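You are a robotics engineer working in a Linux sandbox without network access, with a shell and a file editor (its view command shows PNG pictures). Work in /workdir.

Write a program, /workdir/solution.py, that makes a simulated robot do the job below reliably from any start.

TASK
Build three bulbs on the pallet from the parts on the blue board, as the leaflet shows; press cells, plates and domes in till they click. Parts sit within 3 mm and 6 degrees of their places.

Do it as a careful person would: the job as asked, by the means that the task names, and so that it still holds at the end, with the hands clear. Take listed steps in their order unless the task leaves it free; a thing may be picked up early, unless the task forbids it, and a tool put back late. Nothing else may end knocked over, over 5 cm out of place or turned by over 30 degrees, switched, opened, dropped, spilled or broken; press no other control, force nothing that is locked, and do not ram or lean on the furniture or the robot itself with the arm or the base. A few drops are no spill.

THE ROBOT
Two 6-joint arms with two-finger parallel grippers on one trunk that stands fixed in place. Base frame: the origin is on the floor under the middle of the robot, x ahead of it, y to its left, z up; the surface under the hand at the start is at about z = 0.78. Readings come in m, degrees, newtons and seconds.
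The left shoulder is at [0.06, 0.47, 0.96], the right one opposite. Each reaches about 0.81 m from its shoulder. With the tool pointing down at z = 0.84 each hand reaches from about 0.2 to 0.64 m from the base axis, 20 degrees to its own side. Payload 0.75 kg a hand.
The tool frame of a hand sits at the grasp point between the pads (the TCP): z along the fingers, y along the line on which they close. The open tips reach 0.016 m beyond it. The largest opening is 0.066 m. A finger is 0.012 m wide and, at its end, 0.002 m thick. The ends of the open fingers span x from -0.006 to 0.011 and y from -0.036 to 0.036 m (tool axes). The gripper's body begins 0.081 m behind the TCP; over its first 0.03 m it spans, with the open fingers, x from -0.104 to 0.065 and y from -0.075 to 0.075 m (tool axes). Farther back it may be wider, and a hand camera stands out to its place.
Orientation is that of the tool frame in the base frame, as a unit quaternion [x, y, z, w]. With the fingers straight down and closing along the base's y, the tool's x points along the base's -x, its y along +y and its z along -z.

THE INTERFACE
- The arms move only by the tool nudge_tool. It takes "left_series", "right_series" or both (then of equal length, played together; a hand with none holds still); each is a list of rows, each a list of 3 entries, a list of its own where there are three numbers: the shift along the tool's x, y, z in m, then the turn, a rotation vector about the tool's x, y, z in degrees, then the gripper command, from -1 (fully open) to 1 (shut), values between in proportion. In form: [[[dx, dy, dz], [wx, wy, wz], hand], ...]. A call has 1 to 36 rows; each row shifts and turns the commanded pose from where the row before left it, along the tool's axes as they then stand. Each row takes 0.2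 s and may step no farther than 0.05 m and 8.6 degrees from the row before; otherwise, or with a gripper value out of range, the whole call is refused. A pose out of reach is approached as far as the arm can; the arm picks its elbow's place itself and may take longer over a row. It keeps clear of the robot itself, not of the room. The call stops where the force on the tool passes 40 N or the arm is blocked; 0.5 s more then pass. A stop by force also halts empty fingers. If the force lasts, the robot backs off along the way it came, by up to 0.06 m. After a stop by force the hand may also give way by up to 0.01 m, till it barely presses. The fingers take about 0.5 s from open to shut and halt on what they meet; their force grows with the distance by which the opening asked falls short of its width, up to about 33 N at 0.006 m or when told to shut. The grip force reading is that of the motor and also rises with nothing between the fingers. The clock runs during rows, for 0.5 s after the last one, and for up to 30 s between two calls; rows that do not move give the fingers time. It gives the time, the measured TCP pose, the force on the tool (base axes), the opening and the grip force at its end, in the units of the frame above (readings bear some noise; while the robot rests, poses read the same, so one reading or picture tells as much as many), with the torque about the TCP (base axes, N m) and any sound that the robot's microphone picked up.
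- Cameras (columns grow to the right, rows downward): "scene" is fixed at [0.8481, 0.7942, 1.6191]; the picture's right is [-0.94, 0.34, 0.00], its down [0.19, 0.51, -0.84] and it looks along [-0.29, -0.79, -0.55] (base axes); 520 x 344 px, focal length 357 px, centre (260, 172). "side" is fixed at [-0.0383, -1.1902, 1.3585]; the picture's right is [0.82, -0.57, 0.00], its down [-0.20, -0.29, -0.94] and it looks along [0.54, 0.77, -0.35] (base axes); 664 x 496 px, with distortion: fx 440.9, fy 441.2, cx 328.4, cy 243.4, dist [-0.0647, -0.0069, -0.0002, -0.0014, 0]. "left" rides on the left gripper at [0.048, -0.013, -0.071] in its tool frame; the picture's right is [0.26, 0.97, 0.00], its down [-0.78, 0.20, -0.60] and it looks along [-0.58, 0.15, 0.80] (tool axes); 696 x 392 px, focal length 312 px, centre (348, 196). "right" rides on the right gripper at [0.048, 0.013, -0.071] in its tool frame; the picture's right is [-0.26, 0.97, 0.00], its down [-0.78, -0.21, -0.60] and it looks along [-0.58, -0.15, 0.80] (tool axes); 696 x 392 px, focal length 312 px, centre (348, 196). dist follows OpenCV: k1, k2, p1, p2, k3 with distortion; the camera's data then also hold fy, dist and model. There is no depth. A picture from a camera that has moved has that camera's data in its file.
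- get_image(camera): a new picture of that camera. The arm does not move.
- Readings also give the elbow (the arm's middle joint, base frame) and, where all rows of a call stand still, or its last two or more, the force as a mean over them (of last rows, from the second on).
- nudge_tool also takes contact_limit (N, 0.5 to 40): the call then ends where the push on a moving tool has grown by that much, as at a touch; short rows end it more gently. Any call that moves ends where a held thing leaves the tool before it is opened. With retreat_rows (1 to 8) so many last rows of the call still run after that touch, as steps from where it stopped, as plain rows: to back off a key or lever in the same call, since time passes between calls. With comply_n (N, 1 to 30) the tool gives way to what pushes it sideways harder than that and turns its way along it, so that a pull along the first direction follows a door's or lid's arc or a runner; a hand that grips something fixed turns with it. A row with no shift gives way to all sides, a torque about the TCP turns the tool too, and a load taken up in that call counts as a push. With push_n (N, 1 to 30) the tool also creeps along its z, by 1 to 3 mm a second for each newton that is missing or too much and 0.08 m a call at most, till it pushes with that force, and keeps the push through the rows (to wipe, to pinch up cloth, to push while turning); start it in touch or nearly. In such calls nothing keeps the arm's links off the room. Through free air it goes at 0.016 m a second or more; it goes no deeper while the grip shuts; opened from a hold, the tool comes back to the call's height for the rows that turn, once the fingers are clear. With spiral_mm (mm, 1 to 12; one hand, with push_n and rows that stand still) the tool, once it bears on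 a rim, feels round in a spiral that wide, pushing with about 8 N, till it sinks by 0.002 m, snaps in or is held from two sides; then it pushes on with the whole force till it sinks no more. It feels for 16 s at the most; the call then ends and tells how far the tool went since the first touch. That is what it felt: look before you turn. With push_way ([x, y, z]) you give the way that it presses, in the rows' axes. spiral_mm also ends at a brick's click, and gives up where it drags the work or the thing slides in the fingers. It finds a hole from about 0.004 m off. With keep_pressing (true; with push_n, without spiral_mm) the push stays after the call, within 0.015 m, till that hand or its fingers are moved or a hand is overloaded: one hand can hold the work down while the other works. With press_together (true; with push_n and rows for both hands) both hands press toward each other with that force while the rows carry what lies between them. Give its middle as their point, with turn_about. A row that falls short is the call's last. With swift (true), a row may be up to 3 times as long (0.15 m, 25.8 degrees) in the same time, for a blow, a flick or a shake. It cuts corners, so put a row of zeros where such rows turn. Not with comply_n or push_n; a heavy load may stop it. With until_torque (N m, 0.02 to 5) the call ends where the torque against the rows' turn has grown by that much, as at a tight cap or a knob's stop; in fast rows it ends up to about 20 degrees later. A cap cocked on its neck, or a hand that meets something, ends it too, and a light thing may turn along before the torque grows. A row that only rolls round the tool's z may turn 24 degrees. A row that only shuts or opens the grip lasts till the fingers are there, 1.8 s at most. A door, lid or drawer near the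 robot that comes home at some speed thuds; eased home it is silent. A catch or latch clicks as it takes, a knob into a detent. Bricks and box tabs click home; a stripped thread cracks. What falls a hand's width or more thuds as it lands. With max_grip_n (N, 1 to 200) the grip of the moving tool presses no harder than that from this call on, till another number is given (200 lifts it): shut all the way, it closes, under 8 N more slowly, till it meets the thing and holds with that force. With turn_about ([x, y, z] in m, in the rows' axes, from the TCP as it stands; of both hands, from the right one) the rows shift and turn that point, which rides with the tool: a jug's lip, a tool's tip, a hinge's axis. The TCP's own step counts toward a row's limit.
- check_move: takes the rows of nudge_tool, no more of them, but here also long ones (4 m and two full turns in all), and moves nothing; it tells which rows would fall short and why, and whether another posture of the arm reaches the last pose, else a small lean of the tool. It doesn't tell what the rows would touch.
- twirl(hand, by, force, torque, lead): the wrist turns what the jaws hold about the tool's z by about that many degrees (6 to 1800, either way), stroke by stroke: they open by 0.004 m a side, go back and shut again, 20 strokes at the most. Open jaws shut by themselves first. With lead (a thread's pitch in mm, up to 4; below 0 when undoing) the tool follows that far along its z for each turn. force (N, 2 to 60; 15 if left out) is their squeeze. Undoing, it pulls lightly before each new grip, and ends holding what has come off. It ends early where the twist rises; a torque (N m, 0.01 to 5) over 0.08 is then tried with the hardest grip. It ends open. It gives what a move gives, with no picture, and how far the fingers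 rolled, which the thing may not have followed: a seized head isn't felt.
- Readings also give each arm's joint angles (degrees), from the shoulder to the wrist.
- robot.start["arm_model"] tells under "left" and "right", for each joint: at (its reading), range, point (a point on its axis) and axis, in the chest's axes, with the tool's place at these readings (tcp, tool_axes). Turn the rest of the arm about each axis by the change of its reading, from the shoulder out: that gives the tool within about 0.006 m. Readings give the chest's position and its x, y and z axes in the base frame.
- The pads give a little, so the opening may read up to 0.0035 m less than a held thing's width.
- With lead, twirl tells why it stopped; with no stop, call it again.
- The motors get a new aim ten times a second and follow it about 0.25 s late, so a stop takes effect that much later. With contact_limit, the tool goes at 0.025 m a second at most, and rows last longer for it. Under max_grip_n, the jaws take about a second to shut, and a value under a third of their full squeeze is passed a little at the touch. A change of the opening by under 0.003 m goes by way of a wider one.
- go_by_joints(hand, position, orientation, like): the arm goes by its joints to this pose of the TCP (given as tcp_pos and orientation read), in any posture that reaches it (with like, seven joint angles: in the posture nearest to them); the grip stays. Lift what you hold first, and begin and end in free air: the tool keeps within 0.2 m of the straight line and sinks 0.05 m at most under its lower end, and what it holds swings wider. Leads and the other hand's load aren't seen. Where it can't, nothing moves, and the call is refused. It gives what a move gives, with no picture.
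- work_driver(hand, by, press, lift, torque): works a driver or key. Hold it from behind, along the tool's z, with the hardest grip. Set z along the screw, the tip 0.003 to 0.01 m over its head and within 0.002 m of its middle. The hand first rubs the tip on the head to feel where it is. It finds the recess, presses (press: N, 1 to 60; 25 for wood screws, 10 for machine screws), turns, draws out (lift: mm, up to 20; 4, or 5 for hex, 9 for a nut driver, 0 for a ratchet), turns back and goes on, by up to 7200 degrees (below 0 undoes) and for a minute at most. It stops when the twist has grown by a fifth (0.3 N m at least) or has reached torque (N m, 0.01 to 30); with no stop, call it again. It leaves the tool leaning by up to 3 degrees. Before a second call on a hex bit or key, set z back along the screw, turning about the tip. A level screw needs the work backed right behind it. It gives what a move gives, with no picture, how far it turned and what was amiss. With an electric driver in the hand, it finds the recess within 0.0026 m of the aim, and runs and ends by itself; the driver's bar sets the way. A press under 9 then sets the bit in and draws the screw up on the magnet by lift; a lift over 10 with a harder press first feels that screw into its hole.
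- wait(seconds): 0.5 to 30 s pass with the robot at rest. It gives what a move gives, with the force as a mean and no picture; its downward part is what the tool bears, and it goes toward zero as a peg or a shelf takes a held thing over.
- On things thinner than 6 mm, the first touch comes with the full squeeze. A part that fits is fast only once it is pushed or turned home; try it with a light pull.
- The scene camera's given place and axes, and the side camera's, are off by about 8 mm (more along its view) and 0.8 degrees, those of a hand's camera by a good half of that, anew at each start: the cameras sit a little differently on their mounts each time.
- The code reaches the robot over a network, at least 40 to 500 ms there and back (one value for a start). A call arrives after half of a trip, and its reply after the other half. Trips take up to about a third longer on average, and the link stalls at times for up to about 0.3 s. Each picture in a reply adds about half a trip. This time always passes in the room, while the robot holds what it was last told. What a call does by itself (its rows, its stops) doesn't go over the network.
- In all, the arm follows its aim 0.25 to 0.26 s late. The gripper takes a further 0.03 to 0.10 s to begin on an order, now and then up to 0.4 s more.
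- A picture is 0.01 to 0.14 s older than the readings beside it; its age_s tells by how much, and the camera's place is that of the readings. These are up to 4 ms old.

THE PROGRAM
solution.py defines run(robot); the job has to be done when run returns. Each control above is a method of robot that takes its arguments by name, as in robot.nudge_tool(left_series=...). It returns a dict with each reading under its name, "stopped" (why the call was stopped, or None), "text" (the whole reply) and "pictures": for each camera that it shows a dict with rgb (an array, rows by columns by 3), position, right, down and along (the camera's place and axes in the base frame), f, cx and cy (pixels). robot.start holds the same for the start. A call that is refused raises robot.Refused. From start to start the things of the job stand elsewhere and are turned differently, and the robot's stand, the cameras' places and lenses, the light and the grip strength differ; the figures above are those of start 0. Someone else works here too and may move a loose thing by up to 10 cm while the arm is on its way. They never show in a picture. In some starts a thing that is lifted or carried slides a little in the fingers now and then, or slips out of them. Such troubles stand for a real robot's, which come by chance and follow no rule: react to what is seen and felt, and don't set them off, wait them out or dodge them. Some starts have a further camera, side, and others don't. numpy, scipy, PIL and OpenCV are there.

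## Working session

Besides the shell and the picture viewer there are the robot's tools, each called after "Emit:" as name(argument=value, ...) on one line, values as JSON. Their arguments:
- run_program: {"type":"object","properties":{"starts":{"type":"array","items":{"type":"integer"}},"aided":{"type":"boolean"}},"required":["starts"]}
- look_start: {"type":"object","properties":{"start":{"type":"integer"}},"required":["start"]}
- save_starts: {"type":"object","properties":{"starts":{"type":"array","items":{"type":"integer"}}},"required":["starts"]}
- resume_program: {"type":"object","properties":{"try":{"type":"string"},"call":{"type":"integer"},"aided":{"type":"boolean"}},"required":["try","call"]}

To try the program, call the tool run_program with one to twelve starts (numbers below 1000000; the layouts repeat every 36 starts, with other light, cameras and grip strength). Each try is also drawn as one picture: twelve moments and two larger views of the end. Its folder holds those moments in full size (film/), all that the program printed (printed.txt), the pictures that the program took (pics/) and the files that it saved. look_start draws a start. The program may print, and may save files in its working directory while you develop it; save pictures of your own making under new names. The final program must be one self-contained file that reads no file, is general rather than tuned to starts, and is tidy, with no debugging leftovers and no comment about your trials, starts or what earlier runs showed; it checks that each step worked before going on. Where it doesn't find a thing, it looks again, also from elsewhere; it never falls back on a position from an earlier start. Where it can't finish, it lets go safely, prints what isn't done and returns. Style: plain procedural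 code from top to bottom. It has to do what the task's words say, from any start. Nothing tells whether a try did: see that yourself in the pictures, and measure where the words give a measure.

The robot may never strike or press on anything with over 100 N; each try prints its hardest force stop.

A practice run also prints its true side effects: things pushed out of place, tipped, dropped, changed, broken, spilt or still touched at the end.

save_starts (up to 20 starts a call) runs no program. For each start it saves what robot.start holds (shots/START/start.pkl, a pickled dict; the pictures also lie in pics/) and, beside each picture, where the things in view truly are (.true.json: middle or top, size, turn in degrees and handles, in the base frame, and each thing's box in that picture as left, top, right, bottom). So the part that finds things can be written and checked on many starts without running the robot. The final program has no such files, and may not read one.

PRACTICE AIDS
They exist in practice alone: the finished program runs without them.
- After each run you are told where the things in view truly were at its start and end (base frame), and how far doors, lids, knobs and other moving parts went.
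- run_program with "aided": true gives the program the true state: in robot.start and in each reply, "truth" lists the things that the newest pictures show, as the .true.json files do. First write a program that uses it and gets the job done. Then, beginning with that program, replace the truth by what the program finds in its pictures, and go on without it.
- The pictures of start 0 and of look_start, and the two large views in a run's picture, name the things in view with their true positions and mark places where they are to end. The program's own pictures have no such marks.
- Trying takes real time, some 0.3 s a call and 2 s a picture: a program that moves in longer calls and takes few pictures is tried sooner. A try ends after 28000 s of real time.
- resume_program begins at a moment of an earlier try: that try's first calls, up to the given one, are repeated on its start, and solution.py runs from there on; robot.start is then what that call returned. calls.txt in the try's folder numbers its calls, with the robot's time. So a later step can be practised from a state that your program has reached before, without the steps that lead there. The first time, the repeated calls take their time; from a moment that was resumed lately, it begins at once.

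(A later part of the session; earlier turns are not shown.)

```bash
cd /workdir && ls && wc -l src/*.py exp.py && cat src/1_base.py
```

```text
__pycache__
build.sh
core.py
dev.py
exp.py
fing.py
fing2.py
fx.npy
fx2.npy
geo.py
kin.pkl
kin.py
kin2.py
lm.py
lm2.pkl
lm2.py
lmx.npy
mont.py
pics
plot.py
rect.py
runs
shots
solution.py
src
start0
t.py
tab.py
v
  317 src/1_base.py
  287 src/2_cam.py
   80 src/5_go.py
   62 exp.py
  746 total
"""Build three bulbs on the pallet: housings, then cells, then plates, then domes.

All places are in the board's frame: the origin lies on the floor under the middle of the blue
board, x points away from the robot, y along the board and z up. Poses are 4 x 4 matrices,
lengths are metres and angles are degrees.
"""
import cv2
import numpy as np
from scipy import ndimage
from scipy.spatial.transform import Rotation

UP = np.array([0.0, 0.0, 1.0])
HANDS = ("left", "right")

# The board and what is fixed on it.
MAT_Z, BOARD_Z = 0.780, 0.788
BOARD_HALF = (0.12, 0.38)
PALLET_X, PALLET_HALF, PALLET_Z = 0.058, (0.038, 0.135), 0.7996
SOCKETS = [np.array([PALLET_X, y, 0.844]) for y in (0.095, 0.0, -0.095)]
SOCKET_RADII = (0.0258, 0.0212)
PEGS = [(0.062, 0.210), (0.062, 0.322), (-0.055, 0.285)]
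CELL_RINGS = [(-0.07, 0.055), (-0.07, 0.115), (-0.07, 0.175)]
PLATE_PADS = [(-0.07, -0.035), (-0.07, -0.130), (-0.07, -0.225)]
DOME_PADS = [(0.062, -0.210), (0.062, -0.322), (-0.055, -0.328)]
HOLDERS = [(xy, radius, top) for places, radius, top in (
    (PEGS, 0.0091, 0.8105), (CELL_RINGS, 0.014, 0.8057), (PLATE_PADS, 0.02, 0.797),
    (DOME_PADS, 0.033, 0.795)) for xy in places]

# The arm, and a finger in the tool's frame with y counted from half the opening.
UPPER_ARM, FOREARM, WRIST_TO_TCP = 0.3058, 0.2999, 0.1999
FULL_OPENING = 0.066
FINGERTIP = np.array([0.0043, 0.0, 0.0155])
FINGER_EDGES = np.array([[(7.59, 0.05, 15.59), (-1.2, -0.14, 15.17)],
                         [(-1.18, 0.1, 13.5), (-17.01, 4.51, -30.0)],
                         [(18.33, 21.9, -30.0), (9.57, 3.02, 13.5)]]) / 1000
FINGER_WEDGE = np.array([(9.2, 0, 15.6), (9.2, 2.1, 15.6), (-0.6, 0, 15.2), (-0.6, 2.1, 15.2),
                         (22.4, 6.6, -50), (22.4, 30.6, -50), (-24.3, 6.6, -50),
                         (-24.3, 30, -50)]) / 1000
FINGER_ROOT = np.array([(x, y, z) for x, z in ((19, -36), (27, -45), (29, -52), (26, -59), (0, -59))
                        for y in (6, 31)]) / 1000


# ---------------------------------------------------------------- geometry

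def unit(v):
    v = np.asarray(v, float)
    return v / (np.linalg.norm(v, axis=-1, keepdims=True) + 1e-12)


def cross(a, b):
    return np.array([a[1] * b[2] - a[2] * b[1], a[2] * b[0] - a[0] * b[2], a[0] * b[1] - a[1] * b[0]])


def turn(vector):
    """The rotation matrix of a rotation vector."""
    return cv2.Rodrigues(np.radians(np.asarray(vector, float)))[0]


def turn_vector(rotation):
    return Rotation.from_matrix(rotation).as_rotvec(degrees=True)


def angle_between(a, b):
    return float(np.degrees(np.arctan2(np.linalg.norm(cross(a, b)), np.dot(a, b))))


def angle_about(a, b, axis):
    return float(np.degrees(np.arctan2(cross(a, b) @ axis, np.dot(a, b))))


def turn_onto(a, b):
    """The least rotation that takes direction a to direction b."""
    return turn(unit(cross(a, b)) * angle_between(a, b))


def pose(place=(0, 0, 0), rotation=None):
    result = np.eye(4)
    result[:3, 3] = place
    if rotation is not None:
        result[:3, :3] = rotation
    return result


def inverse(frame):
    return pose(-frame[:3, :3].T @ frame[:3, 3], frame[:3, :3].T)


def apply(frame, points):
    return np.asarray(points) @ frame[:3, :3].T + frame[:3, 3]


def shifted(frame, by):
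    return pose(frame[:3, 3] + by, frame[:3, :3])


def nudged(frame, step):
    """The pose after a step of six numbers: a shift and a turn about its own origin."""
    return pose(frame[:3, 3] + step[:3], turn(step[3:6]) @ frame[:3, :3])


def step_between(a, b):
    return np.r_[b[:3, 3] - a[:3, 3], turn_vector(b[:3, :3] @ a[:3, :3].T)]


def turned_about(point, vector):
    rotation = turn(vector)
    return pose(point - rotation @ point, rotation)


def pointing(yaw, lean=0.0, roll=0.0):
    """Tool axes: the camera faces towards yaw, and the fingers lean that way from straight down."""
    return turn([0, 0, yaw]) @ turn([0, -lean, 0]) @ turn([roll, 0, 0]) @ np.diag([-1.0, 1.0, -1.0])


def spokes(count):
    angles = np.arange(count) * 2 * np.pi / count
    return np.stack([np.cos(angles), np.sin(angles), 0 * angles], -1)


def circle(centre, radius, count):
    return np.asarray(centre) + radius * spokes(count)


# ---------------------------------------------------------------- the arms

# What the motors' readings miss: six joint offsets, the shoulder's place and tilt, and the
# tool's place and turn. These are the sizes to be expected of them.
ERROR_SIZES = np.array([3, 1, 1, 2.5, 2.5, 2.5] + [0.04, 0.04, 0.003, 0.4, 0.4]
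                       + [0.002] * 3 + [0.4] * 3)


def read_pose(reply, hand):
    return pose(reply[hand + "_tcp_pos"], Rotation.from_quat(reply[hand + "_orientation"]).as_matrix())


def linkage(arm, read):
    """The joints' axes and a point on each, for a tool pose as the motors read it."""
    shoulder, along = arm["shoulder"], read[:3, 2]
    wrist = read[:3, 3] - WRIST_TO_TCP * along
    span = wrist - shoulder
    length = np.linalg.norm(span)
    out = unit([span[0], span[1], 0.0])
    side = cross(UP, out)
    cosine = (UPPER_ARM ** 2 + length ** 2 - FOREARM ** 2) / (2 * UPPER_ARM * length)
    rise = np.arcsin(span[2] / length) + np.arccos(min(cosine, 1.0))
    elbow = shoulder + UPPER_ARM * (np.cos(rise) * out + np.sin(rise) * UP)
    fore = unit(wrist - elbow)
    return [UP, side, side, fore, unit(cross(fore, along)), along], [shoulder, shoulder, elbow] + [wrist] * 3


def true_pose(arm, read, errors=None):
    """Where the tool truly is, in the board's frame, when the motors read this pose."""
    errors = arm["errors"] if errors is None else errors
    result = arm["base"] @ pose(errors[6:9]) @ turned_about(arm["shoulder"], [*errors[9:11], 0])
    for axis, point, offset in zip(*linkage(arm, read), errors):
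        result = result @ turned_about(point, axis * offset)
    return result @ read @ pose(errors[11:14], turn(errors[14:17]))


def pose_to_read(arm, target):
    """The reading at which the tool is truly at the target."""
    read = inverse(arm["base"]) @ target
    for _ in range(4):
        read = read @ inverse(true_pose(arm, read)) @ target
    return read


def posture(arm, target):
    """Shoulder-to-wrist distance and the three wrist angles at a pose of the tool."""
    read = inverse(arm["base"]) @ shifted(target, -arm["base"][:3, :3] @ arm["errors"][6:9])
    (_, side, _, fore, bend, along), points = linkage(arm, read)
    return (np.linalg.norm(points[3] - points[0]), angle_about(side, bend, fore),
            angle_between(fore, along), angle_about(bend, read[:3, 1], along))


def reachable(arm, target, stretch=0.588):
    length, twist, bend, roll = posture(arm, target)
    return 0.16 < length < stretch and abs(twist) < 120 and 12 < bend < 121 and abs(roll) < 165


def outward(arm, place):
    """The direction, as a yaw, in which the arm reaches out to a place."""
    way = np.asarray(place)[:2] - apply(arm["base"], arm["shoulder"])[:2]
    return float(np.degrees(np.arctan2(way[1], way[0])))


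def tool_pose(job, hand):
    return true_pose(job[hand], read_pose(job["reply"], hand))


def opening(job, hand):
    return job["reply"][hand + "_opening"]


def grip_for(width):
    return float(np.clip(1 - 2 * width / FULL_OPENING, -1, 1))


def jacobian(arm, read):
    """The tool's shift and turn for a degree of each joint."""
    return np.array([np.r_[np.radians(cross(axis, read[:3, 3] - point)), axis]
                     for axis, point in zip(*linkage(arm, read))]).T


def play(arm, read):
    """How far each joint's command may go to either side before friction lets the joint follow."""
    reach = np.linalg.norm((read[:3, 3] - WRIST_TO_TCP * read[:3, 2] - arm["shoulder"])[:2])
    return np.array([0.3, 1.5 * reach, 0.33, 0.0, 0.0, 0.1])


def joint_step(arm, start, end):
    matrix = jacobian(arm, start) * np.array([200] * 3 + [1] * 3)[:, None]
    wanted = step_between(start, end) * np.array([200] * 3 + [1] * 3)
    return np.linalg.solve(matrix.T @ matrix + 1e-4 * np.eye(6), matrix.T @ wanted)


def send(job, hand, rows, **options):
    """Play rows on one hand, and keep track of the pose that it is commanded to."""
    arm = job[hand]
    reply = job["reply"] = job["robot"].nudge_tool(**{hand + "_series": rows}, **options)
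    for shift, vector, _ in rows:
        arm["aim"] = arm["aim"] @ pose(shift, turn(vector))
    arm["grip"] = rows[-1][2]
    read = read_pose(reply, hand)
    lag = step_between(read, arm["aim"])
    if reply["stopped"] or "push_n" in options or np.linalg.norm(lag[:3]) > 0.04 or np.linalg.norm(lag[3:]) > 8:
        arm["aim"] = read
    return reply


def row_between(start, end, grip):
    step = step_between(start, end)
    return [(start[:3, :3].T @ step[:3]).tolist(), (start[:3, :3].T @ step[3:]).tolist(), grip]


def line(start, end, pace):
    """Poses along a straight line, the start left out."""
    step = step_between(start, end)
    count = int(max(np.linalg.norm(step[:3]) / pace, np.linalg.norm(step[3:]) / min(7.5, 400 * pace))) + 1
    return [nudged(start, step * (k + 1) / count) for k in range(count)]


def still_rows(count, grip):
    return [[[0, 0, 0], [0, 0, 0], grip] for _ in range(count)]


def rows_along(arm, read, path):
    """Rows that take the tool through these readings: the command leads by what friction holds back."""
    rows, aim = [], arm["aim"]
    for place in path:
        limit = play(arm, place)
        arm["slack"] = np.clip(arm["slack"] + [4, 6, 2, 0, 0, 2] * joint_step(arm, read, place), -limit, limit)
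        for command in line(aim, nudged(place, jacobian(arm, place) @ (arm["bias"] + arm["slack"])), 0.048):
            rows.append(row_between(aim, command, arm["grip"]))
            aim = command
        read = place
    return rows


def follow(job, hand, path, free=True, **options):
    """Play a path of readings. In free air, learn from where it ends. False if the arm was stopped."""
    arm = job[hand]
    rows = rows_along(arm, read_pose(job["reply"], hand), path) + still_rows(1, arm["grip"])
    for k in range(0, len(rows), 36):
        if send(job, hand, rows[k:k + 36], **options)["stopped"]:
            return False
    if free:
        arm["bias"] = np.clip(joint_step(arm, read_pose(job["reply"], hand), arm["aim"]) - arm["slack"], -2.5, 2.5)
    return True


def move(job, hand, *targets, pace=0.03, **options):
    """Go through the poses in straight lines. False if the arm was stopped on the way."""
    path = [read_pose(job["reply"], hand)]
    for target in targets:
        path += line(path[-1], pose_to_read(job[hand], target), pace)
    return follow(job, hand, path[1:], **options)


def miss_at(job, hand, target, point):
    """What a point of the tool still lacks to its place at the target, and what the tool lacks in turn."""
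    tool = tool_pose(job, hand)
    return np.r_[apply(target, point) - apply(tool, point), step_between(tool, target)[3:]]


def advance(job, hand, target, point, way, distance, pace=0.004, **options):
    """Go some distance along a way, and meanwhile bring a point of the tool onto the way's line
    through its place at the target. The wrist, which runs freely, does most of that."""
    arm = job[hand]
    read = read_pose(job["reply"], hand)
    to_read = read[:3, :3] @ tool_pose(job, hand)[:3, :3].T
    miss = miss_at(job, hand, target, point)
    aside = 0.65 * np.r_[to_read @ (miss[:3] - way * (way @ miss[:3])), to_read @ miss[3:]]
    matrix = jacobian(arm, read)
    at_point = matrix + np.r_[np.cross(np.radians(matrix[3:].T), read[:3, :3] @ point).T, np.zeros((3, 6))]
    weights = 1 / np.array([0.0001] * 3 + [0.4] * 3)
    effort = np.diag(play(arm, read) / 0.07)
    joints = np.linalg.lstsq(np.r_[at_point * weights[:, None], effort], np.r_[aside * weights, np.zeros(6)])[0]
    end = shifted(nudged(read, matrix @ joints), to_read @ way * distance)
    return follow(job, hand, line(read, end, pace), **options)


def settle(job, hand, target, point=FINGERTIP, way=-UP, within=(0.0007, 0.001), stride=0.012, tries=14):
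    """Bring a point of the tool to its place along a way: within so much aside, and so much along."""
    for _ in range(tries):
        miss = miss_at(job, hand, target, point)
        along = way @ miss[:3]
        there = abs(along) < within[1]
        if there and np.linalg.norm(miss[:3] - along * way) < within[0] and np.linalg.norm(miss[3:]) < 1.3:
            return True
        if not advance(job, hand, target, point, way, 0.0 if there else np.clip(0.8 * along, -stride, stride)):
            break
    return False


def set_grip(job, hand, grip, **options):
    return send(job, hand, still_rows(3, grip), **options)
```

```bash
cd /workdir && cat src/2_cam.py src/5_go.py
```

```text
# ---------------------------------------------------------------- pictures and edges

def picture_pose(picture):
    u, _, v = np.linalg.svd(np.array([picture["right"], picture["down"], picture["along"]]).T)
    return pose(picture["position"], u @ v)


def make_view(picture, frame):
    return {"rgb": picture["rgb"], "frame": frame, "f": picture["f"],
            "centre": np.array([picture["cx"], picture["cy"]]) - 0.5}


def project(view, points, frame=None):
    frame = view["frame"] if frame is None else frame
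    local = (np.asarray(points) - frame[:3, 3]) @ frame[:3, :3]
    pixels = local[..., :2] / np.maximum(local[..., 2:], 1e-3) * view["f"] + view["centre"]
    return np.clip(pixels, -9000, 9000)


def sample(image, pixels):
    """Values of an image at an array of pixels; zero outside it."""
    flat = np.ascontiguousarray(pixels, np.float32).reshape(-1, 2)
    width = 4096 if len(flat) > 4096 else max(len(flat), 1)
    grid = np.resize(flat, (max(-(-len(flat) // width), 1), width, 2))
    values = cv2.remap(image, grid, None, cv2.INTER_LINEAR).reshape((-1,) + image.shape[2:])
    return values[:len(flat)].reshape(pixels.shape[:-1] + image.shape[2:])


def smooth(view, sigma=0.7):
    return cv2.GaussianBlur(view["rgb"].astype(np.float32), (0, 0), sigma)


def fill_hull(mask, pixels, value=1):
    cv2.fillConvexPoly(mask, cv2.convexHull(np.round(pixels).astype(np.int32)), value)


def free_of_fingers(view, mount, width):
    """The mask of the pixels that the fingers leave free."""
    hidden = np.zeros(view["rgb"].shape[:2], np.uint8)
    for side in (-1, 1):
        for shape in (FINGER_WEDGE, FINGER_ROOT):
            fill_hull(hidden, project(view, (shape + [0, width / 2, 0]) * [1, side, 1], mount))
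    hidden[[0, -1]] = hidden[:, [0, -1]] = 1
    return 1 - cv2.dilate(hidden, np.ones((5, 5), np.uint8))


def image_normals(view, points, tangents, outwards, frame=None):
    """Pixels of points on an edge, and there the edge's normal towards its outer side."""
    pixels = project(view, points, frame)
    along = unit(project(view, points + 1e-4 * tangents, frame) - pixels)
    normals = np.stack([-along[:, 1], along[:, 0]], -1)
    facing = ((project(view, points + 1e-4 * outwards, frame) - pixels) * normals).sum(1)
    return pixels, normals * np.where(facing < 0, -1, 1)[:, None]


def seek_edges(image, free, pixels, normals, reach, least, channel=None):
    """Along each normal, the steepest fall of the image within reach: its pixel, and if it counts."""
    offsets = np.arange(-reach - 1.5, reach + 1.51, 0.5)
    line = pixels[:, None] + offsets[None, :, None] * normals[:, None]
    index = np.arange(len(pixels))
    profile = sample(image, line)
    if channel is not None:
        profile = profile[index, :, channel]
    fall = profile[:, :-4] - profile[:, 4:]
    seen = sample(free, line) > 0
    fall = fall * (seen[:, :-4] & seen[:, 4:])
    best = np.argmax(fall[:, 1:-1], 1) + 1
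    before, peak, after = fall[index, best - 1], fall[index, best], fall[index, best + 1]
    found = (peak > least) & (peak >= before) & (peak >= after) & (np.minimum(before, after) > 0)
    offset = offsets[best + 2] + 0.25 * (before - after) / np.minimum(before - 2 * peak + after, -1e-6)
    return pixels + normals * np.where(found, offset, 0)[:, None], found


def slopes(function, sizes):
    """A function's value at zero and its Jacobian there."""
    value = function(np.zeros(len(sizes)))
    steps = np.diag(np.asarray(sizes) * 1e-3)
    return value, np.array([(function(step) - value) / step.sum() for step in steps]).T


def trust(misses, reach):
    return 1 / (1 + (4 * misses / reach) ** 2) ** 2


def random_search(score, sizes, rounds):
    """The best of ever narrower clouds of guesses."""
    random = np.random.default_rng(0)
    best = np.zeros(len(sizes))
    top = score(best)
    for scale, count in rounds:
        for guess in best + random.normal(size=(count, len(sizes))) * sizes * scale:
            value = score(guess)
            if value > top:
                best, top = guess, value
    return best


# ---------------------------------------------------------------- finding the board

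def blueness(view):
    rgb = smooth(view, 1.2)
    return (rgb[..., 2] - rgb[..., 0]) / (rgb[..., 2] + rgb[..., 0] + 20)


def on_board(points, margin=0.0):
    return (abs(points[..., 0]) < BOARD_HALF[0] + margin) & (abs(points[..., 1]) < BOARD_HALF[1] + margin)


def find_board(views):
    """The board's rough pose in the robot's frame, and how well it stands out as a blue oblong."""
    cell = 0.005
    xs, ys = np.arange(-0.1, 1.0, cell), np.arange(-1.0, 1.0, cell)
    grid = np.stack([*np.meshgrid(xs, ys, indexing="ij"), np.full((len(xs), len(ys)), BOARD_Z)], -1)
    votes, seen = np.zeros(grid.shape[:2], np.float32), np.zeros(grid.shape[:2], np.float32)
    for view in views:
        pixels = project(view, grid)
        free = view.get("free", np.ones(view["rgb"].shape[:2], np.uint8))
        votes += sample(((blueness(view) > 0.15) * free).astype(np.float32), pixels)
        seen += sample(free, pixels)
    blue = np.minimum(1.5 * votes / np.maximum(seen, 1), 1)
    span = np.arange(-92, 93) * cell
    patch = np.stack([*np.meshgrid(span, span, indexing="ij"), np.zeros((len(span),) * 2)], -1)
    best = (-1.0, None)
    for yaw in sorted(np.arange(-20, 21, 2.0), key=abs):
        local = patch @ turn([0, 0, yaw])
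        inside = on_board(local) & ~(abs(local[..., :2] - [PALLET_X, 0]) < PALLET_HALF).all(-1)
        around = on_board(local, 0.05) & ~on_board(local)
        kernel = (inside / inside.sum() - around / around.sum()).astype(np.float32)
        match = cv2.filter2D(blue, -1, kernel, borderType=cv2.BORDER_CONSTANT)
        i, j = np.unravel_index(np.argmax(match), match.shape)
        if match[i, j] > best[0] + 0.005:
            best = (match[i, j], pose([xs[i], ys[j], 0], turn([0, 0, yaw])))
    return best[1], best[0]


# ---------------------------------------------------------------- calibration

def finger_edges(view, mount, width):
    points, tangents, outwards = [], [], []
    for side in (-1, 1):
        mirror = np.array([1, side, 1])
        for (start, end), count, out in zip(FINGER_EDGES, (10, 30, 30), ([0, 0, 1], [-1, 0, 0], [1, 1, 1])):
            points.append((np.linspace(start, end, count + 4)[2:-2] + [0, width / 2, 0]) * mirror)
            tangents.append(np.tile((end - start) * mirror, (count, 1)))
            outwards.append(np.tile(out * mirror, (count, 1)))
    points = np.vstack(points)
    return (points,) + image_normals(view, points, unit(np.vstack(tangents)), np.vstack(outwards), mount)


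def calibrate_mount(arm, views):
    """Find how the camera sits on the hand, from the outlines of the fingers."""
    sizes = np.array([0.004] * 3 + [0.4] * 3)
    bright = [smooth(view).max(2) for view in views]
    backdrop = np.max([b for b, view in zip(bright, views) if view["width"] > FULL_OPENING - 0.001], 0)
    backdrop = cv2.GaussianBlur(np.clip(backdrop, 50, 130), (0, 0), 2)
    points, _, normals = finger_edges(views[0], arm["read_mount"], FULL_OPENING)

    def contrast(shift):
        pixels = project(views[0], points, shifted(arm["read_mount"], shift))
        return (sample(backdrop, pixels + 3 * normals) - sample(backdrop, pixels - 3 * normals)).sum()

    error = np.r_[random_search(contrast, sizes[:3], ((1.2, 2500), (0.4, 400), (0.15, 200))), 0, 0, 0]
    whole = np.ones(backdrop.shape, np.uint8)
    for reach in (8, 6, 4, 3, 2, 2):
        mount = nudged(arm["read_mount"], error)
        normal, pull = np.diag(1 / sizes ** 2), -error / sizes ** 2
        for view, image in zip(views, bright):
            spots, pixels, ways = finger_edges(view, mount, view["width"])
            edges, found = seek_edges(-image, whole, pixels, ways, reach, 20)
            misses, jacobian = slopes(
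                lambda step: ((project(view, spots, nudged(mount, step)) - edges) * ways).sum(1), sizes)
            weights = found * trust(misses, reach)
            normal += jacobian.T @ (weights[:, None] * jacobian)
            pull -= jacobian.T @ (weights * misses)
        error = error + np.linalg.solve(normal, pull)
    arm["mount"] = nudged(arm["read_mount"], error)


def landmarks():
    """Points on the edges of the board and its fixtures, their outward directions and a channel."""
    points, outwards, channels = [], [], []
    for x, half, z, channel in ((0, BOARD_HALF, BOARD_Z, 0), (PALLET_X, PALLET_HALF, PALLET_Z, 1)):
        for out in spokes(4).round():
            middle = np.array([x, 0, z]) + out * [*half, 0]
            side = cross(UP, out) * [*half, 0] * 0.95
            count = int(np.linalg.norm(side) / 0.0035)
            points.append(np.linspace(middle - side, middle + side, count))
            outwards.append(np.tile(out, (count, 1)))
            channels += [channel] * count
    rims = [((*xy, top), radius, 1) for xy, radius, top in HOLDERS]
    rims += [(socket, radius, sense) for socket in SOCKETS for radius, sense in zip(SOCKET_RADII, (1, -1))]
    for centre, radius, sense in rims:
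        count = int(8 + 800 * radius)
        points.append(circle(centre, radius, count))
        outwards.append(sense * spokes(count))
        channels += [1] * count
    return np.vstack(points), np.vstack(outwards), np.array(channels)


def camera_pose(arm, view, errors=None):
    return true_pose(arm, view["read"], errors) @ arm["mount"]


def camera_slopes(arm, view):
    """How the camera's pose changes with the arm's errors."""
    frame = camera_pose(arm, view)
    return slopes(lambda step: step_between(frame, camera_pose(arm, view, arm["errors"] + step)), ERROR_SIZES)[1]


def landmark_image(view, rough):
    """Channel 0 falls outwards at the board's edge, and channel 1 at a fixture's rim."""
    rgb = smooth(view)
    if not rough:
        return np.dstack([rgb[..., 2] - rgb[..., 0], rgb[..., 0]])
    blue = blueness(view) > 0.12
    dark = ~blue & (rgb.max(2) < 120)
    return np.dstack([cv2.GaussianBlur(10.0 * blue - 10.0 * dark, (0, 0), 0.6), 0 * blue]).astype(np.float32)


def landmark_evidence(arm, view, reach):
    """What one picture's landmarks say about the arm's errors, as normal equations."""
    frame = view["frame"] = camera_pose(arm, view)
    points, outwards, channels = landmarks()
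    pixels, normals = image_normals(view, points, np.cross(UP, outwards), outwards)
    seen = (sample(view["free"], pixels) > 0) & ((points - frame[:3, 3]) @ frame[:3, 2] > 0.03)
    if not seen.any():
        return 0.0, 0.0, 0, 0
    points, pixels, normals = points[seen], pixels[seen], normals[seen]
    image = landmark_image(view, rough=reach > 10)
    edges, found = seek_edges(image, view["free"], pixels, normals, reach, 12, channels[seen])
    misses, jacobian = slopes(lambda step: ((project(view, points, nudged(frame, step)) - edges) * normals).sum(1),
                              [0.01] * 3 + [1] * 3)
    weights = found * trust(misses, reach) / max(1.0, reach / 6) ** 2
    normal = jacobian.T @ (weights[:, None] * jacobian)
    damping = np.linalg.inv(np.eye(6) + normal @ np.diag([0.0002 ** 2] * 3 + [0.04 ** 2] * 3))
    chain = camera_slopes(arm, view)
    information = chain.T @ damping @ normal @ chain
    pull = information @ arm["errors"] - chain.T @ damping @ jacobian.T @ (weights * misses)
    return information, pull, int((found & (abs(misses) < 0.8)).sum()), len(points)


def learn_errors(arm, views, reaches):
    """Fold the landmarks of these pictures into the arm's errors. Gives the share that fit."""
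    for reach in reaches:
        information, pull, fitting, seen = [sum(column) for column in
                                            zip(*[landmark_evidence(arm, view, reach) for view in views])]
        arm["errors"] = np.linalg.solve(arm["information"] + information, arm["pull"] + pull)
    arm["information"] = arm["information"] + information
    arm["pull"] = arm["pull"] + pull
    for view in views:
        view["frame"] = camera_pose(arm, view)
    return fitting / max(seen, 1)


def snapshot(job, hand):
    arm = job[hand]
    picture = job["robot"].get_image(camera=hand)["pictures"][hand]
    view = make_view(picture, None)
    view.update(hand=hand, width=opening(job, hand), read=picture_pose(picture) @ inverse(arm["read_mount"]))
    view.update(frame=camera_pose(arm, view), free=free_of_fingers(view, arm["mount"], view["width"]))
    return view


def look(job, hand):
    """A picture from the hand with its camera's true pose; it also sharpens the calibration."""
    view = snapshot(job, hand)
    learn_errors(job[hand], [view], (3, 2))
    view["tool"] = true_pose(job[hand], view["read"])
    return view


def calibrate(arm, views):
    """Learn the camera's mount and the arm's errors from scratch. True if the landmarks fit."""
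    calibrate_mount(arm, views)
    for view in views:
        view["free"] = free_of_fingers(view, arm["mount"], view["width"])
    arm.update(information=np.diag(1 / ERROR_SIZES ** 2), pull=np.zeros(len(ERROR_SIZES)))
    arm["fit"] = learn_errors(arm, views, (110, 80, 60, 40, 25, 15, 8, 6, 4, 3, 2, 2))
    return arm["fit"] > 0.4


def new_arm(start, hand):
    read = read_pose(start, hand)
    mount = inverse(read) @ picture_pose(start["pictures"][hand])
    return {"shoulder": np.array(start["chest position"]) + start["arm_model"][hand]["point"][1],
            "base": np.eye(4), "errors": np.zeros(len(ERROR_SIZES)), "aim": read, "grip": -1.0,
            "slack": np.zeros(6), "bias": np.zeros(6), "read_mount": mount, "mount": mount, "held": None}
# ---------------------------------------------------------------- getting about

TRAVEL_Z = 1.0


def travel(job, hand, target, height=TRAVEL_Z):
    """Rise, cross over at a safe height and come down to the target."""
    arm = job[hand]
    start = tool_pose(job, hand)
    ends = [within_reach(arm, shifted(end, UP * max(height - end[2, 3], 0))) for end in (start, target)]
    rolls = [posture(arm, end)[3] for end in ends]
    if abs(rolls[0] - rolls[1]) > 120:
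        middle = (ends[0][:3, 3] + ends[1][:3, 3]) / 2
        ends.insert(1, within_reach(arm, pose(middle, pointing(outward(arm, middle) - sum(rolls) / 2))))
    return move(job, hand, *ends, target, pace=0.04)


def within_reach(arm, target):
    """The pose itself, or else the same drawn in towards the shoulder."""
    inward = -turn([0, 0, outward(arm, target[:3, 3])])[:, 0]
    for _ in range(40):
        if posture(arm, target)[0] < 0.59:
            break
        target = shifted(target, 0.005 * inward)
    return target


def park(job, hand):
    arm = job[hand]
    place = apply(arm["base"], arm["shoulder"] + [0.22, 0, 0.1])
    if np.linalg.norm(tool_pose(job, hand)[:3, 3] - place) > 0.04:
        travel(job, hand, pose(place, pointing(outward(arm, place))))


def viewing_pose(arm, target, distance, slant, yaw):
    """The tool's pose that shows the target just above the fingertips, seen at this slant."""
    axes = pointing(yaw, slant - 20)
    return pose(target - distance * pointing(yaw, slant)[:, 2] - axes @ arm["read_mount"][:3, 3], axes)


def survey_poses(arm):
    """Poses from which this arm overlooks its share of the board."""
    poses = []
    for k, y in enumerate((-0.38, -0.23, -0.08, 0.08, 0.23, 0.38)):
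        for x, slants, swing in ((-0.08, (5, 15, 25), 25), (0.11, (22, 32, 40), -20)):
            target = np.array([x, y, BOARD_Z])
            yaw = 0.6 * outward(arm, target) + swing * (-1) ** k
            for slant in slants:
                option = viewing_pose(arm, target, 0.28 / np.cos(np.radians(slant)), slant, yaw)
                if reachable(arm, option):
                    poses.append(option)
                    break
    return poses


def set_up(robot):
    """Find the board, overlook it with both hands and calibrate them on it."""
    start = robot.start
    job = {"robot": robot, "reply": start, "survey": []}
    views = [make_view(start["pictures"]["scene"], picture_pose(start["pictures"]["scene"]))]
    for hand in HANDS:
        job[hand] = new_arm(start, hand)
        view = make_view(start["pictures"][hand], picture_pose(start["pictures"][hand]))
        views.append(dict(view, free=free_of_fingers(view, job[hand]["mount"], opening(job, hand))))
    board, _ = find_board(views)
    for hand in HANDS:
        job[hand]["base"] = inverse(board)
    for hand, other in (HANDS, HANDS[::-1]):
        park(job, other)
        poses = survey_poses(job[hand])
        views = []
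        for target in (poses[-8:] if hand == "left" else poses[:10]):
            travel(job, hand, target, height=0)
            views.append(snapshot(job, hand))
        set_grip(job, hand, 0.0)
        views.append(snapshot(job, hand))
        set_grip(job, hand, -1.0)
        calibrate(job[hand], views)
        job["survey"] += views
    return job
```

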